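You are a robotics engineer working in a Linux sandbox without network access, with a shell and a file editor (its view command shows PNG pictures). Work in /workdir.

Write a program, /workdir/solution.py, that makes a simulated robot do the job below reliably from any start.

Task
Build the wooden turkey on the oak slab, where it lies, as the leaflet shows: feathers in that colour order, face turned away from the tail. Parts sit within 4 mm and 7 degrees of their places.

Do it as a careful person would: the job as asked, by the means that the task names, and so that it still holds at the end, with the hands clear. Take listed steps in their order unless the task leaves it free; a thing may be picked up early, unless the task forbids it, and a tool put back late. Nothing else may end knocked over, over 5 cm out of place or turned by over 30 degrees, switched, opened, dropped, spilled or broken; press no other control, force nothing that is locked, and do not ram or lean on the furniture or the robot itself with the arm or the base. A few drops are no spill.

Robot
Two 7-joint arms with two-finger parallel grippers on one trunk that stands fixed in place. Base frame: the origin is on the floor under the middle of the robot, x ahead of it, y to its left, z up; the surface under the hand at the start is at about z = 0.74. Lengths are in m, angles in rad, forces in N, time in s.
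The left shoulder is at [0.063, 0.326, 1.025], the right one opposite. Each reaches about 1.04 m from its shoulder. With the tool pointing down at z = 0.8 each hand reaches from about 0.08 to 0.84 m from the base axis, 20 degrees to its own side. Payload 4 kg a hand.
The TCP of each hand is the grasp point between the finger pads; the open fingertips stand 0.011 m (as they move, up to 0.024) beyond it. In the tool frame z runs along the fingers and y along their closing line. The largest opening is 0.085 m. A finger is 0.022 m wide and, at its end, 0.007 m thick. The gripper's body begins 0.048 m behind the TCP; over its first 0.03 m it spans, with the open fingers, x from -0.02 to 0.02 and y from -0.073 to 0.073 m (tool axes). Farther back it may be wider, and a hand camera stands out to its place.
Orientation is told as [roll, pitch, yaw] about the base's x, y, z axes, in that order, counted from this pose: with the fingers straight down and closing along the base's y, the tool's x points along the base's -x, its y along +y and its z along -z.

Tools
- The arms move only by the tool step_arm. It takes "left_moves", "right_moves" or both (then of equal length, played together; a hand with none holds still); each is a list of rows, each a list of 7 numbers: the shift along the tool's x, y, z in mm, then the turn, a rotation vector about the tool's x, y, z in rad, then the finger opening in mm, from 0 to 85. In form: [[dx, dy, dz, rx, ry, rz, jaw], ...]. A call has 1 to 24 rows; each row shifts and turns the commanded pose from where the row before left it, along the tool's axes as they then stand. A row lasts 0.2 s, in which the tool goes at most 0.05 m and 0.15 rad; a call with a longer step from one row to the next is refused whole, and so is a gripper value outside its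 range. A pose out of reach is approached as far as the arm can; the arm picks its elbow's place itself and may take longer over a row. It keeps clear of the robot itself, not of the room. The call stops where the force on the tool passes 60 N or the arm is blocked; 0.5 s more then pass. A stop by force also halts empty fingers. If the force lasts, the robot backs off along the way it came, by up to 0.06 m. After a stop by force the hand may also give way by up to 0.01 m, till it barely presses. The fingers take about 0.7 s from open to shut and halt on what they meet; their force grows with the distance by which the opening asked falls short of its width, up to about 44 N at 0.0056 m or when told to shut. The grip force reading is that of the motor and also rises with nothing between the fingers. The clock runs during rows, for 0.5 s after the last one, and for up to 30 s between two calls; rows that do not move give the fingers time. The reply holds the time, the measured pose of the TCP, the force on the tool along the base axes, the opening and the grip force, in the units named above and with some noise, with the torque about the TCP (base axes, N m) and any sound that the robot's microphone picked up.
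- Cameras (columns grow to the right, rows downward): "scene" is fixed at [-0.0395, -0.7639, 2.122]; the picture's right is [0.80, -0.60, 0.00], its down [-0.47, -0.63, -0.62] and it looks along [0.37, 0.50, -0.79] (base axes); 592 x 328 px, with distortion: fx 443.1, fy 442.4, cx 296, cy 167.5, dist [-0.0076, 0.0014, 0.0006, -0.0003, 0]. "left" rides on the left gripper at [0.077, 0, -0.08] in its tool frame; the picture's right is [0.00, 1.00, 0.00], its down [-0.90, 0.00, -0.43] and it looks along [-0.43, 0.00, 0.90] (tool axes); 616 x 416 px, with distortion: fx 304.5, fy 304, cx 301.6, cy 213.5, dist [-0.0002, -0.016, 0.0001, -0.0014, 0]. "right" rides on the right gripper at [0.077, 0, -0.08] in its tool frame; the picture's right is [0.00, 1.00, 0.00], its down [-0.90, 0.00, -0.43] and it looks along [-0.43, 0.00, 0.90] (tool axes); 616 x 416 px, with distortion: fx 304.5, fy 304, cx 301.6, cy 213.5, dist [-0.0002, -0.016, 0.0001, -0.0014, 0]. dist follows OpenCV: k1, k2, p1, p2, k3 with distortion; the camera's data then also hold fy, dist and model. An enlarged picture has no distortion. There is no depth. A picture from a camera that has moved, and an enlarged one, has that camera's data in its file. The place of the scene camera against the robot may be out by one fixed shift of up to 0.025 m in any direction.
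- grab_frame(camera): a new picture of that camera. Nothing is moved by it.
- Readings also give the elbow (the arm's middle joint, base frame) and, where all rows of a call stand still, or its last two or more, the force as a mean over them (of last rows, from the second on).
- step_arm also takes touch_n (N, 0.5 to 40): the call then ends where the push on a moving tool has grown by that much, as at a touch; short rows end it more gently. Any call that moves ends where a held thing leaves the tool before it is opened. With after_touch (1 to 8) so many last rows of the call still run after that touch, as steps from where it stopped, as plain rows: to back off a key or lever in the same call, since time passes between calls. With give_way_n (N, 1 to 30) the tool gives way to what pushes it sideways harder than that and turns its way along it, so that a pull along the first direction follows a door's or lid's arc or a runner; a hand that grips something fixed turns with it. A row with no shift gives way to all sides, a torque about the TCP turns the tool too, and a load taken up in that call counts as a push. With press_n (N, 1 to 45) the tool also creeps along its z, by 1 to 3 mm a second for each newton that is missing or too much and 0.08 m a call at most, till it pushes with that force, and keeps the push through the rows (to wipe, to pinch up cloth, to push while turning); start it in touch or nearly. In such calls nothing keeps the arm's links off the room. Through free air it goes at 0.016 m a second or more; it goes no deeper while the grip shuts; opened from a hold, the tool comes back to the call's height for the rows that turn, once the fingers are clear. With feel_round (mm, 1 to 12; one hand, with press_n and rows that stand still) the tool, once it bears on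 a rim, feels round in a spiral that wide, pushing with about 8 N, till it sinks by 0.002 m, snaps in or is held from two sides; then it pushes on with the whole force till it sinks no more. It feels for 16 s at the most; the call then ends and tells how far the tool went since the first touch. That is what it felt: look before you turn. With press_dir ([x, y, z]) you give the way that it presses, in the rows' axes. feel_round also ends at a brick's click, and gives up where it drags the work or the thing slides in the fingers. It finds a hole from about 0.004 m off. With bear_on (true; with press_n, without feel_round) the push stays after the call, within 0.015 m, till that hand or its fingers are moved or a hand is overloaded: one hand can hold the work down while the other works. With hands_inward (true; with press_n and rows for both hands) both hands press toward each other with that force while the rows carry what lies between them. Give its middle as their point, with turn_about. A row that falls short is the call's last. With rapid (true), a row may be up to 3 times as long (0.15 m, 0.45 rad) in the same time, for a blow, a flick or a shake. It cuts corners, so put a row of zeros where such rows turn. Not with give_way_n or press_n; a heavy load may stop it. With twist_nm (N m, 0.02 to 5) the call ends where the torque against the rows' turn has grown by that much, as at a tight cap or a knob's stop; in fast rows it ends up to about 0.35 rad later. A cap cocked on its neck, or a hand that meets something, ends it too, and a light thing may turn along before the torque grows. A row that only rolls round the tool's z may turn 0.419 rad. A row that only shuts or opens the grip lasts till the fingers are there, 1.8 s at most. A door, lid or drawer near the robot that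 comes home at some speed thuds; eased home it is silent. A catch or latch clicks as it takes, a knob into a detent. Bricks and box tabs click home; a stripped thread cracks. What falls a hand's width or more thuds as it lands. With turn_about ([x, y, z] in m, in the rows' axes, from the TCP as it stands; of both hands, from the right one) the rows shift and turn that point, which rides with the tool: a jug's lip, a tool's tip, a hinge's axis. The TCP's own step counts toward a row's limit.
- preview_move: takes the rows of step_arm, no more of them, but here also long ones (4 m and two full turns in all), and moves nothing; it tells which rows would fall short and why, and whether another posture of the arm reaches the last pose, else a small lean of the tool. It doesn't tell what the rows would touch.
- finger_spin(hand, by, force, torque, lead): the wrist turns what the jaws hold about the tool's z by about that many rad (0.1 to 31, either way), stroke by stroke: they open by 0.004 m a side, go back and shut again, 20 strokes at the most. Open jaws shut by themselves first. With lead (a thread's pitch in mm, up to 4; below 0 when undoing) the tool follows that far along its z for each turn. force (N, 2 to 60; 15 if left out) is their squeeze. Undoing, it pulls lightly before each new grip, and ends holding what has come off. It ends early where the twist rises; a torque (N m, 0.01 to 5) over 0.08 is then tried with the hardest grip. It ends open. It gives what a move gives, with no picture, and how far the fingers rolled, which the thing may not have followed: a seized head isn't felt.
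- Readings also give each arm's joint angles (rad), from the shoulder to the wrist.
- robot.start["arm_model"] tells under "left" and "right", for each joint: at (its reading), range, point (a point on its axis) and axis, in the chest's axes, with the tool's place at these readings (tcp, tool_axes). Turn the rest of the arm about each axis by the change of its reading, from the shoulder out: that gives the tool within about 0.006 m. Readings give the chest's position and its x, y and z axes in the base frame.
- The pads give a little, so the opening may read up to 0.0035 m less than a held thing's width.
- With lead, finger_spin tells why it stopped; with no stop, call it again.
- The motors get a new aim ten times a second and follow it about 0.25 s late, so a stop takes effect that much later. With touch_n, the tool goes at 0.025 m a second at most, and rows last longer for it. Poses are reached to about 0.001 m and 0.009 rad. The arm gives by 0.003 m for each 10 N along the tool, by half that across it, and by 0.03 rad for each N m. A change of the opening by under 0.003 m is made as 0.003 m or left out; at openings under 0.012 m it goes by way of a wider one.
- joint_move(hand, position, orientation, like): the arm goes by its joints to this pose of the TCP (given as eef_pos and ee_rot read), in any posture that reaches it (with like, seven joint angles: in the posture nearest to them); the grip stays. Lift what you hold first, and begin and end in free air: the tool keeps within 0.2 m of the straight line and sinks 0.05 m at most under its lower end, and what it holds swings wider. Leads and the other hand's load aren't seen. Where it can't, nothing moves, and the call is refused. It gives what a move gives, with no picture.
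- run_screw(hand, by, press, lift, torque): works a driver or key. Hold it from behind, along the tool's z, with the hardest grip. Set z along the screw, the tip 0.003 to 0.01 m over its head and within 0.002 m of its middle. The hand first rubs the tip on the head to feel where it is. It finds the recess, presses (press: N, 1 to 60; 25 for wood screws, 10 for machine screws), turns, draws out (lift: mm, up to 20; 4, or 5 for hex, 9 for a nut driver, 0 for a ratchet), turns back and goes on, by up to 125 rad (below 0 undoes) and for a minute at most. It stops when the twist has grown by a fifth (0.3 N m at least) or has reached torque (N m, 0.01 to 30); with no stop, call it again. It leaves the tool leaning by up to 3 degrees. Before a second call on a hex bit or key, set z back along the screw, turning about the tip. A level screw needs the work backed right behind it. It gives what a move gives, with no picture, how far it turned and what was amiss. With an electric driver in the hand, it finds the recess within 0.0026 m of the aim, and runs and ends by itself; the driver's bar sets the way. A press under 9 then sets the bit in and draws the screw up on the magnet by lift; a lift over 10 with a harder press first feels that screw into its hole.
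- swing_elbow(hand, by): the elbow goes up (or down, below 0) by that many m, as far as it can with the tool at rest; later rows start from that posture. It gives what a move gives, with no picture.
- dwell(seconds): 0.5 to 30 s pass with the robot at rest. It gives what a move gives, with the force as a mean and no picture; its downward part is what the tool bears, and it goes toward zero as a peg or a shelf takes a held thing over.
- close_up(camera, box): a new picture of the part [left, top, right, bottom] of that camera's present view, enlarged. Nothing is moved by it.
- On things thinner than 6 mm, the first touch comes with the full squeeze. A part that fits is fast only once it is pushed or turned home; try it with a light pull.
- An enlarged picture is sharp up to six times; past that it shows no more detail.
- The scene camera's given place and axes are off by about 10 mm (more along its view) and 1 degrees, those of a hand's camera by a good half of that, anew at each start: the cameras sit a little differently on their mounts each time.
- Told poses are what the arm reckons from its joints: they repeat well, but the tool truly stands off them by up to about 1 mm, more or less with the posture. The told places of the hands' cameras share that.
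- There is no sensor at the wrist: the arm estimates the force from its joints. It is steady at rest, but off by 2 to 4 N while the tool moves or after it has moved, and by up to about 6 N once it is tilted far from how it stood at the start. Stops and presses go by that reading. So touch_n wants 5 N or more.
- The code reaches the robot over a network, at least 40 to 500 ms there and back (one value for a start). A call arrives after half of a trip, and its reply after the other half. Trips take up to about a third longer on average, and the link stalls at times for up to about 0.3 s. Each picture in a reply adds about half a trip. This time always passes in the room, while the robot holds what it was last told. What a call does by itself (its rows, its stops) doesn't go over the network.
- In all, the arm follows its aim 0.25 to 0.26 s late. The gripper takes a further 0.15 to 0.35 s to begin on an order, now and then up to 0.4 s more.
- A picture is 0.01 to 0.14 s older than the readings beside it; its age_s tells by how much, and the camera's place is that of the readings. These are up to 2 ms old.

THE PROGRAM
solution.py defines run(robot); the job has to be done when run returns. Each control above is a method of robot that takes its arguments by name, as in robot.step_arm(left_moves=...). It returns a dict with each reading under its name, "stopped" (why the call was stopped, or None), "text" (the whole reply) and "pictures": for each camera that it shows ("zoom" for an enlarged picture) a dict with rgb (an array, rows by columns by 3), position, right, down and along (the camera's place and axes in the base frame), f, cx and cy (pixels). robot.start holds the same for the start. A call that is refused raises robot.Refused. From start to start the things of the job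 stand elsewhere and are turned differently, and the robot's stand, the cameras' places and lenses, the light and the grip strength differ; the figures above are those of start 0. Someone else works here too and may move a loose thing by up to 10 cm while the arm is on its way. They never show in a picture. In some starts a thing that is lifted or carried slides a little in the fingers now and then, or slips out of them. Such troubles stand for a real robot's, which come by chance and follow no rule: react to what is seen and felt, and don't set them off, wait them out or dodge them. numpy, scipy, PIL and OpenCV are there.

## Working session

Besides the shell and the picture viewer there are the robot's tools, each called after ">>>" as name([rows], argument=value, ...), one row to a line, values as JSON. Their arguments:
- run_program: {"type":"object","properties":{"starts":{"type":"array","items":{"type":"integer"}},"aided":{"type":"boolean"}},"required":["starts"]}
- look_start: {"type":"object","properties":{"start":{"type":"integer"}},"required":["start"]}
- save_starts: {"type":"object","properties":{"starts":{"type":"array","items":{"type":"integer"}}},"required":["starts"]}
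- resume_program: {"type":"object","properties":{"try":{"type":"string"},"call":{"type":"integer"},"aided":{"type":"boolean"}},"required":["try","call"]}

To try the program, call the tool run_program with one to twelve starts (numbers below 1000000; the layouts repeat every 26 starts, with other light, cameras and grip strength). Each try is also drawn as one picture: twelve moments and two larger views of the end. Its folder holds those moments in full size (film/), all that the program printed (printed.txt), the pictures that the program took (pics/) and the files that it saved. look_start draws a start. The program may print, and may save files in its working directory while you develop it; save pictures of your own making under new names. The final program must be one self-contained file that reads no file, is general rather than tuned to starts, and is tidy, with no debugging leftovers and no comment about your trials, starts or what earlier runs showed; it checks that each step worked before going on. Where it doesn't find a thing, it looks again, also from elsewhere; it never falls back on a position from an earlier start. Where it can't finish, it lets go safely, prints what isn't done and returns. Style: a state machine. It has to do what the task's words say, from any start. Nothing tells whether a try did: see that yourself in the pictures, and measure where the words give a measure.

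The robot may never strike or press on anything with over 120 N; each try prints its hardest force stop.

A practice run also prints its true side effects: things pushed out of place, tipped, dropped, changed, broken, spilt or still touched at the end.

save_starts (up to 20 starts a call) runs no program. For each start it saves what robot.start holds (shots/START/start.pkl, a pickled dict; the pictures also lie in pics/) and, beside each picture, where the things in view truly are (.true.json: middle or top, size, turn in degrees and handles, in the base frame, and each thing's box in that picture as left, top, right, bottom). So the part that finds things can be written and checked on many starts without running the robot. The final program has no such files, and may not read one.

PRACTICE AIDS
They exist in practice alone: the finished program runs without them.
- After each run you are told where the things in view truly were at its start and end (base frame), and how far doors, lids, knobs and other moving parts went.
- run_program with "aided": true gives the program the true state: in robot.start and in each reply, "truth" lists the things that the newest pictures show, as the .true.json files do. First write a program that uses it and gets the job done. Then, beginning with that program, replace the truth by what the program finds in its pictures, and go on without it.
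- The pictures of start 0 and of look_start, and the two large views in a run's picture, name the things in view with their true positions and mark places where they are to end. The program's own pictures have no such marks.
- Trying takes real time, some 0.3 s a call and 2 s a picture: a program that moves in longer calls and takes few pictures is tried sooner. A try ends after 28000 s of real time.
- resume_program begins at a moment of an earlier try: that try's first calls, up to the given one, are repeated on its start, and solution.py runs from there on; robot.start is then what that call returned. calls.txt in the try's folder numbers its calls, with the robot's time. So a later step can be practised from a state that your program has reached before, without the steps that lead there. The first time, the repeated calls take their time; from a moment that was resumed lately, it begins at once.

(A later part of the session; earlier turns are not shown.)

>>> run_program(starts=[4,8,27,26,28,32,43,48], aided=true)

```text
start 4: the program ran to its end; ended at 1215 s after 671 calls; force stops 0; side effects: none; picture: runs/014_start4/film.png
truly, at the start (base frame, m): tail holder middle [0.75, -0.135, 0.807], turned -90.0 degrees; red feather middle [0.533, 0.415, 0.804], turned -90.0 degrees; orange feather middle [0.653, 0.295, 0.804], turned -90.0 degrees; yellow feather middle [0.533, 0.355, 0.804], turned -90.0 degrees; green feather middle [0.653, 0.415, 0.804], turned -90.0 degrees; yellow feather middle [0.653, 0.475, 0.804], turned -90.0 degrees; orange feather middle [0.533, 0.295, 0.804], turned -90.0 degrees; red feather middle [0.653, 0.355, 0.804], turned -90.0 degrees; turkey body middle [0.582, -0.099, 0.796], turned 51.0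 degrees; turkey wing middle [0.645, -0.11, 0.789], turned -90.0 degrees; turkey wing middle [0.645, -0.175, 0.789], turned -90.0 degrees; turkey head middle [0.795, -0.048, 0.757], turned -98.0 degrees; turkey hat middle [0.741, 0.231, 0.762], turned -61.0 degrees; wooden pumpkin middle [0.728, 0.117, 0.768], turned 129.0 degrees; oak slab middle [0.59, 0.125, 0.771], turned -90.0 degrees
truly, at the end (base frame, m): tail holder middle [0.631, 0.124, 0.821], turned -90.0 degrees; red feather middle [0.631, 0.04, 0.866], turned -90.0 degrees; orange feather middle [0.631, 0.188, 0.892], turned -90.0 degrees; yellow feather middle [0.629, 0.09, 0.91], turned -90.0 degrees; green feather middle [0.629, 0.124, 0.916], turned -90.0 degrees; yellow feather middle [0.63, 0.159, 0.91], turned -90.0 degrees; orange feather middle [0.63, 0.061, 0.892], turned -90.0 degrees; red feather middle [0.631, 0.209, 0.866], turned -90.0 degrees; turkey body middle [0.568, 0.125, 0.811], turned -90.0 degrees; turkey wing middle [0.567, 0.184, 0.842], turned -90.0 degrees; turkey wing middle [0.569, 0.066, 0.842], turned -90.0 degrees; turkey head middle [0.562, 0.125, 0.882], turned -90.0 degrees; turkey hat middle [0.568, 0.124, 0.927], turned -76.0 degrees; wooden pumpkin middle [0.562, 0.051, 0.8], turned -65.0 degrees; oak slab middle [0.591, 0.125, 0.771], turned -90.0 degrees
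pick: the body slipped out of the left hand
release: the hat is not in its place
seated 14 sim 1215 calls 671 wall 1750 cpu 295

start 8: the program ran to its end; ended at 798 s after 473 calls; force stops 0; side effects: none; picture: runs/014_start8/film.png
truly, at the start (base frame, m): tail holder middle [0.75, -0.285, 0.807], turned -90.0 degrees; red feather middle [0.533, 0.265, 0.804], turned -90.0 degrees; orange feather middle [0.653, 0.145, 0.804], turned -90.0 degrees; yellow feather middle [0.533, 0.205, 0.804], turned -90.0 degrees; green feather middle [0.653, 0.265, 0.804], turned -90.0 degrees; yellow feather middle [0.653, 0.325, 0.804], turned -90.0 degrees; orange feather middle [0.533, 0.145, 0.804], turned -90.0 degrees; red feather middle [0.653, 0.205, 0.804], turned -90.0 degrees; turkey body middle [0.553, -0.421, 0.788], turned 32.0 degrees; turkey wing middle [0.645, -0.26, 0.789], turned -90.0 degrees; turkey wing middle [0.645, -0.325, 0.789], turned -90.0 degrees; turkey head middle [0.635, -0.199, 0.758], turned 25.0 degrees; turkey hat middle [0.714, 0.001, 0.762], turned 175.0 degrees; wooden pumpkin middle [0.748, -0.065, 0.768], turned 10.0 degrees; oak slab middle [0.59, -0.025, 0.771], turned -90.0 degrees; turkey board middle [0.635, -0.025, 0.753], turned -90.0 degrees
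truly, at the end (base frame, m): tail holder middle [0.631, -0.025, 0.821], turned -90.0 degrees; red feather middle [0.629, -0.109, 0.866], turned 90.0 degrees; orange feather middle [0.631, 0.038, 0.892], turned -90.0 degrees; yellow feather middle [0.63, -0.06, 0.91], turned -90.0 degrees; green feather middle [0.629, -0.025, 0.916], turned -90.0 degrees; yellow feather middle [0.63, 0.01, 0.91], turned -90.0 degrees; orange feather middle [0.631, -0.088, 0.892], turned -90.0 degrees; red feather middle [0.631, 0.059, 0.866], turned -90.0 degrees; turkey body middle [0.568, -0.025, 0.811], turned 90.0 degrees; turkey wing middle [0.642, -0.153, 0.759], turned -95.0 degrees; turkey wing middle [0.569, 0.034, 0.842], turned -90.0 degrees; turkey head middle [0.635, -0.199, 0.758], turned 25.0 degrees; turkey hat middle [0.714, 0.001, 0.762], turned 175.0 degrees; wooden pumpkin middle [0.562, -0.098, 0.8], turned -5.0 degrees; turkey board middle [0.635, -0.025, 0.753], turned -90.0 degrees; oak slab middle [0.59, -0.025, 0.771], turned -90.0 degrees
release: the red feather is not in its place
release: the body slipped out of the right hand
aim: the wing slipped out of the right hand
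seated 11 sim 797 calls 473 wall 1173 cpu 164

start 27: the program ran to its end; ended at 1094 s after 645 calls; force stops 0; side effects: none; picture: runs/014_start27/film.png
truly, at the start (base frame, m): tail holder middle [0.75, -0.335, 0.807], turned -90.0 degrees; red feather middle [0.533, 0.215, 0.804], turned -90.0 degrees; orange feather middle [0.653, 0.095, 0.804], turned -90.0 degrees; yellow feather middle [0.533, 0.155, 0.804], turned -90.0 degrees; green feather middle [0.653, 0.215, 0.804], turned -90.0 degrees; yellow feather middle [0.653, 0.275, 0.804], turned -90.0 degrees; orange feather middle [0.533, 0.095, 0.804], turned -90.0 degrees; red feather middle [0.653, 0.155, 0.804], turned -90.0 degrees; turkey body middle [0.649, -0.506, 0.788], turned -7.0 degrees; turkey wing middle [0.645, -0.31, 0.789], turned -90.0 degrees; turkey wing middle [0.645, -0.375, 0.789], turned -90.0 degrees; turkey head middle [0.572, -0.344, 0.759], turned 92.0 degrees; turkey hat middle [0.736, -0.042, 0.762], turned -105.0 degrees; wooden pumpkin middle [0.732, -0.158, 0.768], turned 17.0 degrees; oak slab middle [0.59, -0.075, 0.771], turned -90.0 degrees; turkey board middle [0.635, -0.075, 0.753], turned -90.0 degrees
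truly, at the end (base frame, m): tail holder middle [0.63, -0.075, 0.821], turned -91.0 degrees; red feather middle [0.629, -0.16, 0.866], turned -91.0 degrees; orange feather middle [0.63, -0.012, 0.892], turned -91.0 degrees; yellow feather middle [0.632, -0.11, 0.91], turned -91.0 degrees; green feather middle [0.63, -0.075, 0.916], turned -91.0 degrees; yellow feather middle [0.631, -0.041, 0.91], turned -91.0 degrees; orange feather middle [0.63, -0.139, 0.892], turned -91.0 degrees; red feather middle [0.631, 0.009, 0.866], turned -91.0 degrees; turkey body middle [0.568, -0.075, 0.811], turned 90.0 degrees; turkey wing middle [0.568, -0.017, 0.842], turned -90.0 degrees; turkey wing middle [0.568, -0.134, 0.842], turned -90.0 degrees; turkey head middle [0.561, -0.076, 0.882], turned -90.0 degrees; turkey hat middle [0.566, -0.076, 0.927], turned -116.0 degrees; wooden pumpkin middle [0.562, -0.149, 0.8], turned 14.0 degrees
carry: no free way for the right arm
carry: no free way for the right arm
pick: the fingers shut to 22.4 mm on the head
seated 14 sim 1094 calls 645 wall 1547 cpu 253

start 26: the program ran to its end; ended at 1230 s after 685 calls; force stops 0; side effects: tk head is still touched; picture: runs/014_start26/film.png
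truly, at the start (base frame, m): tail holder middle [0.75, -0.235, 0.807], turned -90.0 degrees; red feather middle [0.533, 0.315, 0.804], turned -90.0 degrees; orange feather middle [0.653, 0.195, 0.804], turned -90.0 degrees; yellow feather middle [0.533, 0.255, 0.804], turned -90.0 degrees; green feather middle [0.653, 0.315, 0.804], turned -90.0 degrees; yellow feather middle [0.653, 0.375, 0.804], turned -90.0 degrees; orange feather middle [0.533, 0.195, 0.804], turned -90.0 degrees; red feather middle [0.653, 0.255, 0.804], turned -90.0 degrees; turkey body middle [0.576, -0.275, 0.777], turned -173.0 degrees; turkey wing middle [0.645, -0.21, 0.789], turned -90.0 degrees; turkey wing middle [0.645, -0.275, 0.789], turned -90.0 degrees; turkey head middle [0.653, -0.142, 0.758], turned 87.0 degrees; turkey hat middle [0.766, 0.073, 0.762], turned 152.0 degrees; wooden pumpkin middle [0.73, -0.085, 0.768], turned 104.0 degrees; oak slab middle [0.59, 0.025, 0.771], turned -90.0 degrees; turkey board middle [0.635, 0.025, 0.753], turned -90.0 degrees
truly, at the end (base frame, m): tail holder middle [0.63, 0.024, 0.821], turned -90.0 degrees; red feather middle [0.629, -0.06, 0.866], turned 90.0 degrees; orange feather middle [0.63, 0.088, 0.892], turned -90.0 degrees; yellow feather middle [0.63, -0.011, 0.91], turned -90.0 degrees; green feather middle [0.63, 0.024, 0.916], turned -90.0 degrees; yellow feather middle [0.63, 0.059, 0.91], turned -90.0 degrees; orange feather middle [0.63, -0.039, 0.892], turned -90.0 degrees; red feather middle [0.63, 0.109, 0.866], turned -90.0 degrees; turkey body middle [0.569, 0.024, 0.811], turned -90.0 degrees; turkey wing middle [0.567, 0.083, 0.842], turned -90.0 degrees; turkey wing middle [0.567, -0.034, 0.842], turned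 -90.0 degrees; turkey head middle [0.42, 0.02, 0.962], turned -143.0 degrees; turkey hat middle [0.766, 0.073, 0.762], turned 152.0 degrees; wooden pumpkin middle [0.563, -0.049, 0.8], turned 86.0 degrees; oak slab middle [0.59, 0.025, 0.771], turned -90.0 degrees; turkey board middle [0.635, 0.025, 0.753], turned -90.0 degrees
pick: the fingers met something on the way to the body
pick: the fingers shut to 0.0 mm on the body
  refused joint_move it found no way there; nothing moved
insert: the wing does not go in
seated 12 sim 1229 calls 685 wall 1756 cpu 288

start 28: the program ran to its end; ended at 866 s after 580 calls; force stops 0; side effects: none; picture: runs/014_start28/film.png
truly, at the start (base frame, m): tail holder middle [0.8, -0.135, 0.807], turned -90.0 degrees; red feather middle [0.583, 0.415, 0.804], turned -90.0 degrees; orange feather middle [0.703, 0.295, 0.804], turned -90.0 degrees; yellow feather middle [0.583, 0.355, 0.804], turned -90.0 degrees; green feather middle [0.703, 0.415, 0.804], turned -90.0 degrees; yellow feather middle [0.703, 0.475, 0.804], turned -90.0 degrees; orange feather middle [0.583, 0.295, 0.804], turned -90.0 degrees; red feather middle [0.703, 0.355, 0.804], turned -90.0 degrees; turkey body middle [0.655, -0.095, 0.796], turned 85.0 degrees; turkey wing middle [0.695, -0.11, 0.789], turned -90.0 degrees; turkey wing middle [0.695, -0.175, 0.789], turned -90.0 degrees; turkey head middle [0.73, -0.096, 0.759], turned 6.0 degrees; turkey hat middle [0.778, 0.212, 0.762], turned -112.0 degrees; wooden pumpkin middle [0.801, 0.108, 0.768], turned 57.0 degrees; oak slab middle [0.64, 0.125, 0.771], turned -90.0 degrees; turkey board middle [0.685, 0.125, 0.753], turned -90.0 degrees
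truly, at the end (base frame, m): tail holder middle [0.68, 0.125, 0.821], turned -90.0 degrees; red feather middle [0.68, 0.04, 0.866], turned -90.0 degrees; orange feather middle [0.68, 0.188, 0.892], turned -90.0 degrees; yellow feather middle [0.678, 0.09, 0.91], turned -90.0 degrees; green feather middle [0.678, 0.125, 0.916], turned -90.0 degrees; yellow feather middle [0.68, 0.159, 0.91], turned -90.0 degrees; orange feather middle [0.68, 0.061, 0.892], turned -90.0 degrees; red feather middle [0.68, 0.209, 0.866], turned -90.0 degrees; turkey body middle [0.618, 0.125, 0.811], turned 90.0 degrees; turkey wing middle [0.618, 0.183, 0.842], turned -90.0 degrees; turkey wing middle [0.618, 0.066, 0.842], turned -90.0 degrees; turkey head middle [0.61, 0.125, 0.882], turned -90.0 degrees; turkey hat middle [0.615, 0.124, 0.927], turned -101.0 degrees; wooden pumpkin middle [0.612, 0.051, 0.8], turned 61.0 degrees
seated 14 sim 866 calls 580 wall 1299 cpu 193

start 32: the program ran to its end; ended at 1330 s after 644 calls; force stops 0; side effects: none; picture: runs/014_start32/film.png
truly, at the start (base frame, m): tail holder middle [0.8, -0.135, 0.807], turned -90.0 degrees; red feather middle [0.583, 0.415, 0.804], turned -90.0 degrees; orange feather middle [0.703, 0.295, 0.804], turned -90.0 degrees; yellow feather middle [0.583, 0.355, 0.804], turned -90.0 degrees; green feather middle [0.703, 0.415, 0.804], turned -90.0 degrees; yellow feather middle [0.703, 0.475, 0.804], turned -90.0 degrees; orange feather middle [0.583, 0.295, 0.804], turned -90.0 degrees; red feather middle [0.703, 0.355, 0.804], turned -90.0 degrees; turkey body middle [0.452, -0.042, 0.758], turned 106.0 degrees; turkey wing middle [0.695, -0.11, 0.789], turned -90.0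 degrees; turkey wing middle [0.695, -0.175, 0.789], turned -90.0 degrees; turkey head middle [0.649, -0.162, 0.758], turned 163.0 degrees; turkey hat middle [0.763, 0.151, 0.762], turned -169.0 degrees; wooden pumpkin middle [0.769, 0.043, 0.768], turned -13.0 degrees; oak slab middle [0.64, 0.125, 0.771], turned -90.0 degrees; turkey board middle [0.685, 0.125, 0.753], turned -90.0 degrees
truly, at the end (base frame, m): tail holder middle [0.68, 0.125, 0.821], turned -90.0 degrees; red feather middle [0.681, 0.041, 0.866], turned 90.0 degrees; orange feather middle [0.681, 0.188, 0.892], turned -90.0 degrees; yellow feather middle [0.68, 0.09, 0.91], turned -90.0 degrees; green feather middle [0.68, 0.125, 0.916], turned -90.0 degrees; yellow feather middle [0.682, 0.16, 0.91], turned -90.0 degrees; orange feather middle [0.68, 0.062, 0.892], turned -90.0 degrees; red feather middle [0.68, 0.209, 0.866], turned -90.0 degrees; turkey body middle [0.618, 0.125, 0.811], turned -90.0 degrees; turkey wing middle [0.617, 0.184, 0.842], turned -90.0 degrees; turkey wing middle [0.618, 0.066, 0.842], turned -90.0 degrees; turkey head middle [0.612, 0.125, 0.882], turned -90.0 degrees; turkey hat middle [0.619, 0.125, 0.927], turned -148.0 degrees; wooden pumpkin middle [0.613, 0.051, 0.8], turned -31.0 degrees
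pick: the fingers shut to 0.0 mm on the head
locate: the arms cannot get out of each other's way
seated 14 sim 1330 calls 644 wall 1702 cpu 259

start 43: the program ran to its end; ended at 1015 s after 607 calls; force stops 0; side effects: none; picture: runs/014_start43/film.png
truly, at the start (base frame, m): tail holder middle [0.75, -0.235, 0.807], turned -90.0 degrees; red feather middle [0.533, 0.315, 0.804], turned -90.0 degrees; orange feather middle [0.653, 0.195, 0.804], turned -90.0 degrees; yellow feather middle [0.533, 0.255, 0.804], turned -90.0 degrees; green feather middle [0.653, 0.315, 0.804], turned -90.0 degrees; yellow feather middle [0.653, 0.375, 0.804], turned -90.0 degrees; orange feather middle [0.533, 0.195, 0.804], turned -90.0 degrees; red feather middle [0.653, 0.255, 0.804], turned -90.0 degrees; turkey body middle [0.61, -0.162, 0.785], turned -118.0 degrees; turkey wing middle [0.648, -0.213, 0.789], turned -91.0 degrees; turkey wing middle [0.645, -0.275, 0.789], turned -90.0 degrees; turkey head middle [0.855, -0.293, 0.75], turned -33.0 degrees; turkey hat middle [0.767, 0.079, 0.762], turned -165.0 degrees; wooden pumpkin middle [0.74, -0.035, 0.768], turned -90.0 degrees; oak slab middle [0.59, 0.025, 0.771], turned -90.0 degrees; turkey board middle [0.635, 0.025, 0.753], turned -90.0 degrees
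truly, at the end (base frame, m): tail holder middle [0.63, 0.025, 0.821], turned -90.0 degrees; red feather middle [0.631, -0.06, 0.866], turned 90.0 degrees; orange feather middle [0.63, 0.088, 0.892], turned -90.0 degrees; yellow feather middle [0.63, -0.01, 0.91], turned -90.0 degrees; green feather middle [0.63, 0.024, 0.916], turned -90.0 degrees; yellow feather middle [0.63, 0.059, 0.91], turned -90.0 degrees; orange feather middle [0.63, -0.039, 0.892], turned -90.0 degrees; red feather middle [0.63, 0.109, 0.866], turned -90.0 degrees; turkey body middle [0.568, 0.025, 0.811], turned 91.0 degrees; turkey wing middle [0.566, 0.084, 0.842], turned -89.0 degrees; turkey wing middle [0.569, -0.034, 0.842], turned -89.0 degrees; turkey head middle [0.56, 0.025, 0.882], turned -89.0 degrees; turkey hat middle [0.564, 0.025, 0.927], turned -152.0 degrees; wooden pumpkin middle [0.563, -0.049, 0.8], turned -90.0 degrees
seated 14 sim 1015 calls 607 wall 1457 cpu 236

start 48: the program ran to its end; ended at 959 s after 619 calls; force stops 0; side effects: none; picture: runs/014_start48/film.png
truly, at the start (base frame, m): tail holder middle [0.75, -0.235, 0.807], turned -90.0 degrees; red feather middle [0.533, 0.315, 0.804], turned -90.0 degrees; orange feather middle [0.653, 0.195, 0.804], turned -90.0 degrees; yellow feather middle [0.533, 0.255, 0.804], turned -90.0 degrees; green feather middle [0.653, 0.315, 0.804], turned -90.0 degrees; yellow feather middle [0.653, 0.375, 0.804], turned -90.0 degrees; orange feather middle [0.533, 0.195, 0.804], turned -90.0 degrees; red feather middle [0.653, 0.255, 0.804], turned -90.0 degrees; turkey body middle [0.494, -0.461, 0.758], turned 158.0 degrees; turkey wing middle [0.645, -0.21, 0.789], turned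 -90.0 degrees; turkey wing middle [0.645, -0.275, 0.789], turned -90.0 degrees; turkey head middle [0.596, -0.191, 0.759], turned 29.0 degrees; turkey hat middle [0.772, 0.036, 0.762], turned -17.0 degrees; wooden pumpkin middle [0.718, -0.029, 0.768], turned 85.0 degrees; oak slab middle [0.59, 0.025, 0.771], turned -90.0 degrees; turkey board middle [0.635, 0.025, 0.753], turned -90.0 degrees
truly, at the end (base frame, m): tail holder middle [0.63, 0.026, 0.821], turned -90.0 degrees; red feather middle [0.63, -0.059, 0.866], turned 90.0 degrees; orange feather middle [0.631, 0.089, 0.892], turned -90.0 degrees; yellow feather middle [0.63, -0.009, 0.91], turned -90.0 degrees; green feather middle [0.628, 0.025, 0.916], turned -90.0 degrees; yellow feather middle [0.63, 0.06, 0.91], turned -90.0 degrees; orange feather middle [0.63, -0.038, 0.892], turned -90.0 degrees; red feather middle [0.631, 0.11, 0.866], turned -90.0 degrees; turkey body middle [0.568, 0.026, 0.811], turned -90.0 degrees; turkey wing middle [0.568, 0.084, 0.842], turned -90.0 degrees; turkey wing middle [0.568, -0.033, 0.842], turned -90.0 degrees; turkey head middle [0.561, 0.025, 0.882], turned -90.0 degrees; turkey hat middle [0.568, 0.026, 0.927], turned 8.0 degrees; wooden pumpkin middle [0.562, -0.048, 0.8], turned 47.0 degrees
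seated 14 sim 959 calls 619 wall 1385 cpu 200
```

```bash
cd /workdir && ls && wc -l src/*.py && cat build.sh && cat dev/t.sh && ls runs | tail -12
```

```text
__pycache__
build.sh
dev
mont.py
pics
py
runs
shots
solution.py
src
src_old
start0
tab.py
v
    20 src/00_head.py
   327 src/10_geom.py
   217 src/20_kit.py
   203 src/30_vision.py
   116 src/40_arm.py
   409 src/50_world.py
   179 src/60_rig.py
   191 src/70_find.py
   571 src/80_machine.py
  2233 total
#!/bin/bash
# build.sh [dev files...]
cd /workdir; cat src/*.py > solution.py
for f in "$@"; do cat dev/$f.py >> solution.py; done
python3 -m py_compile solution.py && wc -l solution.py
#!/bin/bash
# t.sh run [from-pattern] [lines]: the trace from the first match on
f=/workdir/runs/$1/trace.txt; n=$(grep -n -m1 -- "${2:-SURVEY}" $f | cut -d: -f1)
tail -n +$n $f | head -${3:-60} | sed -E 's/ +/ /g; s/\[ /[/g; s/ \]/]/g' | cut -c1-${4:-175}
013_start1
013_start12
013_start4
013_start8
014_start26
014_start27
014_start28
014_start32
014_start4
014_start43
014_start48
014_start8
```

```bash
cd /workdir && cat src/80_machine.py
```

```text
# ---------------------------------------------------------------- the job

MOST_TROUBLES = 12
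SIDEWAYS_FORCE = 6.5
STRONG_LEAD, WEAK_LEAD = 3.0, 1.9
TRIAL_OFFSETS = np.array([(0, 0), (0, 0), (0.9, 0), (-0.9, 0), (0, 0.9), (0, -0.9)])
OVERVIEWS = [(70, -240), (-150, -200), (150, 0), (50, 250), (220, -300), (0, -480), (-150, 200), (220, 300), (0, 480)]


class State(Enum):
    SURVEY = auto()
    READ = auto()
    SORT = auto()
    CHOOSE = auto()
    LOCATE = auto()
    PICK = auto()
    DECIDE = auto()
    HAND_OVER = auto()
    CARRY = auto()
    AIM = auto()
    INSERT = auto()
    RELEASE = auto()
    INSPECT = auto()
    RECOVER = auto()
    PUT_DOWN = auto()
    CHECK_BOARD = auto()
    GIVE_UP = auto()
    DONE = auto()


def unlike(turns):
    """A preference for tool turns that, with the given ones, best reveal where the camera is mounted."""
    def prefer(tools, sights, share):
        every = np.concatenate([np.broadcast_to(turns, (len(tools),) + turns.shape), tools[:, None, :3, :3]], 1)
        off = every - every.mean(1, keepdims=True)
        spread_of_turns = np.einsum("nkij,nkil->njl", off, off) + 0.05 * np.eye(3)
        return 6 * np.trace(np.linalg.inv(spread_of_turns), axis1=1, axis2=2) + 6 * (1 - share)
    return prefer


def across(eyes, target):
    """A preference for lines of sight that cross those from the given eyes."""
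    earlier = [unit(target - eye) for eye in eyes]
    known = sum((np.eye(3) - np.outer(way, way) for way in earlier), 0.02 * np.eye(3))

    def prefer(tools, sights, share):
        total = known + share[:, None, None] * (np.eye(3) - sights[:, :, None] * sights[:, None, :])
        blur = np.sqrt(np.trace(np.linalg.inv(total), axis1=1, axis2=2))
        return (7 * blur if earlier else 0) + 12 * (1 - share)
    return prefer


def along(way, weight=18):
    """A preference for lines of sight near one direction."""
    return lambda tools, sights, share: weight * (1 - sights @ unit(way)) + 10 * (1 - share)


def square_to(sight, axis):
    """A preference for lines of sight at right angles both to another one and to an axis."""
    way = unit(np.cross(sight, axis))
    return lambda tools, sights, share: 30 * (1 - np.abs(sights @ way)) + 12 * (1 - share)


def patch(frame, x, y, z):
    """Nine points that span x by y mm at a height in a frame."""
    return apply(frame, grid((-x / 2, 0, x / 2), (-y / 2, 0, y / 2), [z]) * MM)


def hold_doubt(arm, mm, degrees):
    """How a held part may have slid: mostly in the plane of the pads and round the closing line."""
    rocks = 1.5 + arm.grasp.cost
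    return doubt((mm, 1.5, mm), (min(rocks, degrees), degrees, min(rocks, degrees)), inv(arm.hold))


class Builder:
    """The state machine. Each state is a method that returns the next state."""

    def __init__(self, robot):
        self.robot, self.world = robot, World(robot.start)
        self.rig = Rig(robot, self.world)
        self.part = self.way = None
        self.troubles, self.misses, self.inspections = Counter(), 0, 0
        self.failed = None

    def run(self):
        state = State.SURVEY
        while state is not State.DONE:
            try:
                state = getattr(self, state.name.lower())()
            except (Trouble, self.robot.Refused, ValueError, IndexError, cv2.error) as trouble:
                state = self.troubled(state, trouble)
        if not self.world.parts:
            print("not done: the whole turkey")
        for part in self.world.parts:
            if not part.seated:
                print(f"not done: the {part.name}")

    def troubled(self, state, trouble):
        """Notes what went wrong, so that the next try is made differently, and picks the next state."""
        print(f"{state.name.lower()}: {trouble}")
        self.troubles[self.part] += 1
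        self.world.shunned += [arm.camera[:3, 3] for arm in self.world.arms]
        if self.way:
            self.world.mishaps.append((self.part, getattr(self.way, "take", self.way).grasp))
        if state is State.GIVE_UP:
            return State.DONE
        if state is not State.RECOVER:
            self.failed = state
        return State.RECOVER if self.troubles[self.part] < MOST_TROUBLES + 3 else State.GIVE_UP

    @property
    def holder(self):
        return next((arm for arm in self.world.arms if arm.load), None)

    def nearer(self, point):
        """The arms that hold nothing, the nearer to a point first."""
        arms = [arm for arm in self.world.arms if not arm.load]
        return sorted(arms, key=lambda arm: np.linalg.norm(arm.chain.shoulder - point))

    def look_at(self, points, prefer, **options):
        """Brings a free hand's camera to where it sees the points, and returns that arm."""
        for arm in self.nearer(points.mean(0)):
            self.rig.keep_side(arm.other, points.mean(0), 0.25)
            if self.rig.take_viewpoint(arm, [points], prefer, **options):
                return arm
        raise Trouble("no place to look from")

    def find_board(self, views):
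        """The board's rough pose, from the views and a picture of the whole scene."""
        scene = self.robot.grab_frame(camera="scene")["pictures"]["scene"]
        arms = [thing for arm in self.world.arms for thing in arm.things()]
        where = bluest_place([*views, View(scene, Frame(camera_pose(scene)), Frame(np.eye(4)), arms)])
        if where is None:
            raise Trouble("the board is not in sight")
        return where

    @staticmethod
    def place_board(views, where):
        """The board's exact pose."""
        both = Thing(BOARD_AND_SLAB, where, doubt((15, 15, 2), (0.05, 0.05, 2)))
        refine(views, [both], blurs=(14, 10, 7, 5, 3.5, 2.5, 1.7, 1.2, 0.8, 0.5))
        if support(views, both, blur=0.8)[0] < 0.45:
            raise Trouble("the board is not where it seemed to be")
        return both.pose

    def survey(self):
        """Finds the board and, from several views of it, how the hands' cameras sit."""
        world, rig = self.world, self.rig
        for arm in world.arms:
            arm.mount.put(np.eye(4), doubt(5, 0.6))
        views = [rig.snap(arm) for arm in world.arms]
        where = self.find_board(views)
        world.board, world.slab = Thing(BOARD, where), Thing(SLAB, where)
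        world.leaflet = Thing(LEAFLET, where @ LEAFLET_PLACE)
        for arm in world.right, world.left:
            turns = [arm.pose[:3, :3]]
            for _ in range(3):
                rig.take_viewpoint(arm, [patch(where, 130, 170, 33)], unlike(np.array(turns)), lowest=40)
                turns.append(arm.pose[:3, :3])
                views.append(rig.snap(arm))
            if arm is world.right:
                rig.park(arm)
        world.board.pose = world.slab.pose = self.place_board(views, where)
        top = apply(world.board.pose, grid(np.arange(-95, 190, 15), np.arange(-370, 370, 15), [0.2]) * MM)
        for arm in world.arms:
            arm.mount.put(arm.mount.pose)
            tints = [view.tint(top, world.seen()) for view in views if view.mount is arm.mount]
            arm.blue = arm.blue + np.median([tint for tint in tints if tint is not None], axis=0)
        return State.READ

    def read(self):
        """Reads the order of the feathers' colours off the leaflet."""
        world, leaflet = self.world, self.world.leaflet
        face = leaflet.pose @ spin(EY, -90)
        arm = self.look_at(patch(face, 200, 300, 15), along(-face[:3, 2]), ranges=(0.42, 0.5))
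        view = self.rig.snap(arm)
        leaflet.put(world.board.pose @ LEAFLET_PLACE, doubt((20, 25, 5), (1, 2, 3), spin(EY, -30)))
        refine([view], [leaflet], blurs=(18, 13, 9, 6, 4, 2.5, 1.5, 1))
        if support([view], leaflet, blur=1)[0] < 0.5:
            raise Trouble("the leaflet is not clearly seen")
        view = self.rig.zoom(arm, apply(leaflet.pose, PRINTED_FEATHERS[3]), 90 * MM)
        refine([view], [leaflet], blurs=(4, 3, 2, 1, 0.6))
        dots = PRINTED_FEATHERS[:, None] + grid([0], range(-2, 3), range(-2, 3)) * MM
        trials = apply(leaflet.pose, dots + grid([0], range(-4, 5), range(-4, 5))[:, None, None] * MM)
        if not view.shows(trials.reshape(-1, 3), ()).all():
            raise Trouble("the leaflet's feathers are hidden")
        colours = view.colours_at(trials)
        tints = np.median(colours[colours[..., 2].mean((1, 2)).argmin()], axis=1)
        world.parts = parts_in_order(world.slab, name_feathers(tints))
        return State.SORT

    def sort(self):
        """Takes the racks' contents for granted until each is picked, and tells the feathers by colour."""
        world, board = self.world, self.world.board.pose
        racked = [Thing(FEATHER.shape, board @ place) for place in FEATHER_RACK]
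        arm = self.look_at(patch(board @ shift(5, 260), 120, 180, 80), along(board[:3, :3] @ (1, 0, -1.2)),
                           ranges=(0.3, 0.38), lowest=46)
        view = self.rig.snap(arm)
        tints = [view.tint(apply(feather.pose, FEATHER.shape.core), racked[:i] + racked[i + 1:])
                 for i, feather in enumerate(racked)]
        if any(tint is None for tint in tints):
            raise Trouble("a feather is hidden")
        places = [*zip(name_feathers(tints), FEATHER_RACK), ("tail", TAIL_RACK), *(("wing", r) for r in WING_RACK)]
        for colour, place in places:
            part = next(part for part in world.parts if part.colour == colour and not part.known)
            part.put(board @ place)
            part.known = True
        return State.CHOOSE

    def choose(self):
        self.way = None
        if not all(part.known for part in self.world.parts):
            return State.LOCATE
        self.part = next((part for part in self.world.parts if not part.seated), None)
        return State.PICK if self.part else State.INSPECT

    def locate(self):
        """Searches the table for the parts whose places are not known, first where they were last."""
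        world = self.world
        for part in world.parts:
            if not part.known and part.pose[:3, 3].any() and part.misfit()[0] < 25 * MM:
                self.examine(part, part.centre, [part.pose, part.goal])
        missing = [part for part in world.parts if not part.known]
        if not missing:
            return State.CHOOSE
        places = [world.ground(part.centre[None])[0] for part in missing if part.pose[:3, 3].any()]
        places += [apply(world.board.pose, np.array([x, y, 0]) * MM) for x, y in OVERVIEWS]
        leads, tried = [], []

        def follow_up(least, count):
            for score, part, centre in sorted(leads, key=lambda lead: -lead[0]):
                taken = [other.centre for other in missing if other.known] + [at for p, at in tried if p is part]
                fresh = not part.known and all(np.linalg.norm(centre - at) > 35 * MM for at in taken)
                if score > least and fresh and count:
                    tried.append((part, centre))
                    self.examine(part, centre)
                    count -= 1
            return all(part.known for part in missing)

        for i, place in enumerate(places):
            arm = self.look_at(patch(pose(at=place), 160, 200, 45), along(-EZ), ranges=(0.34, 0.44), lowest=46)
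            evidence = Evidence(self.rig.snap(arm), world)
            for part, spot in product([part for part in missing if not part.known], evidence.spots()):
                scores, poses = search([evidence], part, part.kind.resting, spot, (0, 14))
                leads.append((scores[0], part, apply(poses[0], part.shape.centre)))
            if follow_up(STRONG_LEAD, len(missing) + 1) or (i % 3 == 2 and follow_up(WEAK_LEAD, 2)):
                return State.CHOOSE
        if follow_up(0, 6):
            return State.CHOOSE
        raise Trouble("not found: " + ", ".join(part.name for part in missing if not part.known))

    def examine(self, part, centre, hunches=()):
        """Looks closely at a place, from two or three sides, and notes the part if it is there."""
        world, views = self.world, []
        points = centre + 12 * MM * all_ways(20) + 6 * MM * EZ
        for _ in range(3):
            arm = self.look_at(points, across([view.camera[:3, 3] for view in views], centre), lowest=33)
            views.append(self.rig.zoom(arm, centre, part.shape.radius + 35 * MM))
            if len(views) > 1:
                where, share = identify(views, world, part, world.ground(centre[None])[0], hunches)
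                found = Part(part.name, part.kind, part.colour, part.host, np.eye(4))
                found.put(where)
                rivals = [other for other in world.parts if other.kind is part.kind and not other.known]
                if share < 0.5 or not fits_colour(views, found, world.seen(), rivals):
                    return
                if share > (0.76 if len(views) == 2 else 0.62):
                    part.put(where)
                    part.judge(True)
                    return

    def pick(self):
        """Takes the next part, after a last look at it from just behind the grasp."""
        world, rig, part = self.world, self.rig, self.part
        way = self.way = world.plan(part, world.picks(part))[0]
        arm, planned = way.arm, part.pose
        rig.make_room(way)
        rig.grip(arm, way.opening)
        rig.travel(arm, way.joints[0], way.path[0])
        view = rig.zoom(arm, part.centre, part.shape.radius + 12 * MM)
        view.told.put(view.told.guess)
        upright, foot = planned[2, 2] > 0.99, shift(z=8)
        part.put(planned, doubt(2, 2.5, foot) if upright else doubt(2, 1.5, pose(at=part.shape.centre)))
        leans = [planned @ foot @ spin(EY, angle) @ inv(foot) for angle in (-3, 3) if upright]
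        share = fit([view], [part], world.seen(), (1.5, 3), leans)[0]
        if share < (0.55 if fits_colour([view], part, world.seen(part)) else 0.8):
            part.known = False
            raise Trouble(f"the {part.name} is not where it was")
        corners = apply(part.pose, part.shape.corners)
        afloat = (corners - world.ground(corners))[:, 2].min()
        if upright:
            part.pose = pose(at=(part.pose @ foot)[:3, 3]) @ plumb(part.pose) @ inv(foot)
        elif abs(afloat) < 4 * MM:
            part.pose = pose(at=-afloat * EZ) @ part.pose
        self.take(way, part.pose @ inv(planned) @ way.path[1])
        stopped = rig.glide(arm, [lift_of(part) @ arm.aim], 0.25)
        if stopped:
            raise Trouble(f"the {part.name} does not come free: {stopped}")
        return State.DECIDE

    def take(self, way, tool):
        """Goes in to a grasp and shuts the hand on the part."""
        rig, arm, part = self.rig, way.arm, self.part
        rig.move(arm, [tool @ shift(z=-40)], 0.5)
        if rig.glide(arm, [tool @ shift(z=-6)], 0.12, touch_n=12):
            raise Trouble(f"the fingers met something on the way to the {part.name}")
        rig.steer(arm, tool, 0.1)
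        rig.grip(arm, 0)
        if not max(way.grasp.width - 6, 2.5) < arm.opening < way.grasp.width + 4:
            raise Trouble(f"the fingers shut to {arm.opening:.1f} mm on the {part.name}")
        arm.load, arm.grasp, arm.hold = part, way.grasp, inv(arm.pose) @ part.pose

    def see_hold(self, arm, views):
        """Fits the held part to the pictures; the first is taken as true to the arm that is to move."""
        part = arm.load
        views[0].told.put(views[0].told.guess)
        part.put(arm.pose @ arm.hold, hold_doubt(arm, 2, 3))
        share = fit(views, [part], self.world.seen())[0]
        if share < 0.8:
            part.pose = arm.pose @ arm.hold
            share = fit(views, [part], self.world.seen(), (2,), slides(views, self.world, part, arm.pose))[0]
        if share > 0.45:
            arm.hold = inv(arm.pose) @ part.pose
        part.pose = arm.pose @ arm.hold
        return share > 0.45

    def decide(self):
        """Sees how the part sits in the hand, and chooses between seating it and handing it over."""
        arm, part = self.holder, self.part
        self.see_hold(arm, [self.rig.zoom(arm, part.centre, part.shape.radius + 12 * MM)])
        grasp = Grasp(inv(arm.hold), arm.grasp.width, arm.grasp.cost)
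        self.way = self.world.plan(part, [Way(arm, grasp, arm.pose[None], arm.joints[None], 0, 0)])[1]
        return State.HAND_OVER if isinstance(self.way, Meeting) else State.CARRY

    def hand_over(self):
        rig, part, give, take = self.rig, self.part, self.way.give, self.way.take
        giver, taker = give.arm, take.arm
        rig.make_room(give)
        rig.travel(giver, give.joints[0], give.path[0])
        rig.grip(taker, take.opening)
        rig.travel(taker, take.joints[0], take.path[0])
        views = [rig.zoom(arm, part.centre, part.shape.radius + 12 * MM) for arm in (taker, giver)]
        if not self.see_hold(giver, views):
            raise Trouble(f"the {part.name} is not clearly seen in the hand")
        tool = part.pose @ take.grasp.tool
        if gap(tool, take.path[1])[0] > 7 * MM or gap(tool, take.path[1])[1] > 7 * DEG:
            return State.DECIDE
        self.take(take, tool)
        giver.load = None
        rig.grip(giver, give.opening)
        rig.move(giver, [giver.aim @ shift(z=-STANDOFF)], 0.3)
        return State.DECIDE

    def carry(self):
        """Brings the part over its place, and the other hand's camera to where it sees the joint."""
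        rig, way, part = self.rig, self.way, self.part
        arm = way.arm
        rig.make_room(way)
        rig.travel(arm, way.joints[2], way.path[2])
        self.misses = 0
        entry = part.goal @ shift(z=part.kind.travel)
        skin = part.shape.skin
        groups = [apply(entry, np.c_[ring(5, 7, 12), np.ones(13)] * MM), apply(part.pose, skin[skin[:, 2] < 12 * MM]),
                  apply(part.pose, skin)]
        swept = [thing for joints, tool in zip(way.joints, way.path) for thing in arm.things(joints, tool, way.opening)]
        prefer = square_to((entry - arm.camera)[:3, 3], entry[:3, 2])
        if not rig.take_viewpoint(arm.other, groups, prefer, keep_clear=swept):
            raise Trouble(f"no place from which to watch the {part.name}")
        return State.AIM

    def see_joint(self, arm):
        """Fits the part and its host to both hands' pictures; gives the shares that these bear out."""
        part, host, others = self.part, self.part.host, self.world.seen()
        middle = (part.centre + 2 * apply(part.goal, part.kind.travel * MM * EZ)) / 3
        views = [self.rig.zoom(a, middle, 70 * MM) for a in (arm, arm.other)]
        views[0].told.put(views[0].told.guess)
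        views[1].told.put(views[1].told.guess, doubt(2, 0.15))
        host.put(host.pose, doubt(2, 0.1 if host is self.world.slab else 1))
        part.put(part.pose, hold_doubt(arm, 3, 5) if arm.load else doubt(2, 3))
        shares = fit(views, [part, host], others)
        if shares[0] < 0.74 and arm.load and self.see_hold(arm, views):
            shares = fit(views, [part, host], others)
        part.pose = part.kind.alike(part.pose, part.goal)
        if arm.load and shares[0] > 0.45:
            arm.hold = inv(arm.pose) @ part.pose
        return shares

    def tool_for(self, height, aside=(0, 0)):
        """The holder's pose that has the part's tip so many mm before its hole."""
        return self.part.goal @ shift(*aside, self.part.kind.travel + height) @ inv(self.holder.hold)

    def tip_error(self):
        """The part's tip in mm from the mouth of its hole, in the hole's axes."""
        return (inv(self.part.goal) @ self.part.pose)[:3, 3] / MM - self.part.kind.travel * EZ

    def aim(self):
        """Lines the part up with its hole, in steps, looking anew at each."""
        rig, arm, part = self.rig, self.holder, self.part
        for height in (9, 4, 4, 4):
            if min(self.see_joint(arm)) < 0.45:
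                raise Trouble(f"the {part.name} and its place are not clearly seen")
            off, tilt = gap(self.tool_for(self.tip_error()[2]), arm.pose)
            if off > 12 * MM or tilt > 8 * DEG:
                rig.move(arm, [pose(at=part.goal[:3, 2] * max(APPROACH - self.tip_error()[2], 0) * MM) @ arm.aim])
                return State.DECIDE
            if self.tip_error()[2] < 6 and np.hypot(*self.tip_error()[:2]) < 1.5 and tilt < 1.5 * DEG:
                break
            rig.steer(arm, self.tool_for(max(height, self.tip_error()[2] - 4)), 0.3)
            rig.steer(arm, self.tool_for(height), 0.15)
        return State.INSERT

    def line_up(self, arm, aside):
        """Brings the tip just before its hole, in small steps since the joints stick and slip."""
        self.rig.steer(arm, self.tool_for(2.5, aside), 0.05)
        for allowed in np.linspace(0.35, 0.75, 10):
            off = self.tip_error() - (*aside, 1.6)
            if np.hypot(*off[:2]) < allowed and abs(off[2]) < 1.3:
                return
            self.rig.glide(arm, [pose(at=-0.6 * MM * self.part.goal[:3, :3] @ off) @ arm.aim], 0.05)

    def push(self, arm, depth, speed, **options):
        """Moves the held part along the line of its hole, aiming its tip at a depth in mm."""
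        way = -(self.tip_error()[2] + depth) * MM * self.part.goal[:3, 2]
        return self.rig.glide(arm, [pose(at=way) @ arm.aim], speed, **options)

    def insert(self):
        """Tries the hole with a short push; if the tip goes in, pushes the part home and looks."""
        arm, part = self.holder, self.part
        self.line_up(arm, TRIAL_OFFSETS[self.misses])
        free, axis, travel = arm.force, part.goal[:3, 2], part.kind.travel
        hardest = SIDEWAYS_FORCE / max(np.hypot(*axis[:2]), 0.4)
        self.push(arm, 4.5, 0.03)
        for _ in range(4 if self.tip_error()[2] < -2.2 else 0):
            self.push(arm, travel + 1.5, 0.06, touch_n=hardest)
            self.see_joint(arm)
            blocked = (arm.force - free) @ axis > hardest
            if self.tip_error()[2] + travel < (2.5 if blocked else 1.0) and part.misfit()[1] < 5 * DEG:
                return State.RELEASE
            if blocked:
                break
        self.misses += 1
        self.rig.glide(arm, [pose(at=(6 - self.tip_error()[2]) * MM * axis) @ arm.pose], 0.1)
        if self.misses == len(TRIAL_OFFSETS):
            raise Trouble(f"the {part.name} does not go in")
        return State.AIM

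    def release(self):
        """Lets go, backs off and checks that the part stays in its place."""
        rig, arm, part = self.rig, self.holder, self.part
        rig.glide(arm, [arm.pose], 0.05)
        arm.load = None
        rig.grip(arm, self.way.opening)
        rig.move(arm, [arm.aim @ shift(z=-STANDOFF)], 0.25)
        part.judge(self.see_joint(arm)[0] > 0.45)
        if not part.seated:
            raise Trouble(f"the {part.name} is not in its place")
        self.world.shunned.clear()
        return State.CHOOSE

    def inspect(self):
        """Looks the whole turkey over from two sides, and takes the hands away if all is well."""
        world, rig, views = self.world, self.rig, []
        self.part, self.inspections = None, self.inspections + 1
        middle = apply(world.slab.pose, np.array([0, 0, 0.12]))
        for side in (-1, 1):
            arm = self.look_at(middle + 0.05 * all_ways(20),
                               along(world.slab.pose[:3, :3] @ (1, 0.7 * side, -0.9), 90), ranges=(0.32, 0.38))
            views.append(rig.zoom(arm, middle, 135 * MM))
        for thing in [world.slab, *world.parts]:
            thing.put(thing.pose, doubt(1, 0.1) if thing is world.slab else doubt(1.5, 1.5))
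        shares = fit(views, [world.slab, *world.parts], world.seen(), (1.2, 2.5))[1:]
        for part, share in zip(world.parts, shares):
            part.judge(share > 0.3)
        loose = [part for part in world.parts if not part.seated]
        if loose and self.inspections < 3 and not any(part.seated and part.host in loose for part in world.parts):
            return State.CHOOSE
        for arm in world.arms:
            rig.park(arm)
        return State.DONE

    def recover(self):
        """Gets both hands clear of what they are near, and goes on from where that leaves things."""
        count = self.troubles[self.part]
        for arm in sorted(self.world.arms, key=lambda arm: arm.load is not None):
            self.back_off(arm)
        if self.holder:
            return State.PUT_DOWN if count >= MOST_TROUBLES or count % 5 == 0 else State.DECIDE
        if count >= MOST_TROUBLES:
            return State.GIVE_UP
        if self.failed in (State.SURVEY, State.READ, State.SORT):
            for arm in self.world.arms:
                self.rig.park(arm)
            return self.failed
        return State.CHECK_BOARD

    def back_off(self, arm):
        """Draws a held part clear, or else lets go of it; draws an empty hand back."""
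        world, rig, part = self.world, self.rig, arm.load
        arm.aim = arm.pose
        if part:
            if distance(apply(part.pose, part.shape.skin), world.things(part), FAR).min() > 8 * MM:
                return
            if not rig.glide(arm, [lift_of(part) @ arm.aim], 0.2, touch_n=25):
                return
            arm.load, part.known = None, False
        near = world.things() + arm.other.things() + [part for part in world.parts if not part.known]
        if world.board and hand_room(arm.pose, arm.opening, near) < 12 * MM:
            if arm.jaw < arm.opening:
                rig.grip(arm, arm.opening + 10)
            rig.glide(arm, [arm.aim @ shift(z=-STANDOFF)], 0.25, touch_n=25)
            if self.part and not self.holder and not self.part.seated:
                self.part.known = False

    def put_down(self):
        """Lowers the held part onto a free spot and lets go of it."""
        world, rig, arm, part = self.world, self.rig, self.holder, self.holder.load
        spots = world.ground(apply(world.board.pose, grid((-160, 140), range(-400, 401, 50), [0]) * MM))
        free = distance(spots + 35 * MM * EZ, [Thing(LEAFLET_STAND, world.leaflet.pose), world.slab,
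                                               *(p for p in world.parts if p.known and p is not part)], 0.12)
        tools = pose(TOOL_DOWN) @ ALL_ROUND[::3]
        lowest = np.minimum(apply(tools @ arm.hold, part.shape.corners)[..., 2].min(1), -25 * MM)
        tools = pose(at=spots[:, None] + np.outer(40 * MM - lowest, EZ)) @ tools
        joints, cost = arm.chain.follow(tools.reshape(-1, 1, 4, 4), arm.joints)
        cost = cost - 150 * np.repeat(free, tools.shape[1])
        rig.park(arm.other)
        for i in np.argsort(cost)[:6]:
            if np.isfinite(cost[i]) and world.route(arm, joints[i, 0], tools.reshape(-1, 4, 4)[i]):
                rig.travel(arm, joints[i, 0], tools.reshape(-1, 4, 4)[i])
                break
        self.let_go(arm)
        return State.RECOVER

    def let_go(self, arm):
        """Lowers a hand until it or its load touches something, and opens it there."""
        part, arm.load = arm.load, None
        part.known = False
        drop = arm.pose[2, 3] - self.world.ground(arm.pose[None, :3, 3])[0, 2] - 25 * MM
        self.rig.glide(arm, [pose(at=-drop * EZ) @ arm.aim], 0.1, touch_n=6)
        part.pose = arm.pose @ arm.hold
        self.rig.grip(arm, arm.opening + 25)
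        self.rig.glide(arm, [arm.aim @ shift(z=-STANDOFF)], 0.25, touch_n=25)

    def check_board(self):
        """Sees whether the board or the slab has been moved, and moves what stands on them along."""
        world, rig = self.world, self.rig
        board, slab = world.board.pose, world.slab.pose
        arm = self.look_at(patch(slab @ shift(-30), 110, 200, 33), along(-EZ), ranges=(0.36, 0.44), lowest=46)
        views = [rig.snap(arm)]
        views[0].told.put(views[0].told.guess)
        for thing in world.board, world.slab:
            thing.put(thing.pose, doubt((10, 10, 0.3), (0.05, 0.05, 2)))
        if min(fit(views, [world.board, world.slab], world.seen(), (1.5, 4, 10))) < 0.5:
            world.board.put(board)
            world.slab.put(slab)
            world.board.pose = world.slab.pose = self.place_board(views, self.find_board(views))
        for part in world.parts:
            if part.seated:
                part.pose = world.slab.pose @ inv(slab) @ part.pose
            elif BOARD.solids[0].heights(apply(inv(board), part.centre) * (1, 1, 0)).max() < MM:
                part.pose = world.board.pose @ inv(board) @ part.pose
        return State.CHOOSE

    def give_up(self):
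        if self.holder:
            self.let_go(self.holder)
        for arm in self.world.arms:
            self.rig.park(arm)
        return State.DONE


def run(robot):
    Builder(robot).run()
```

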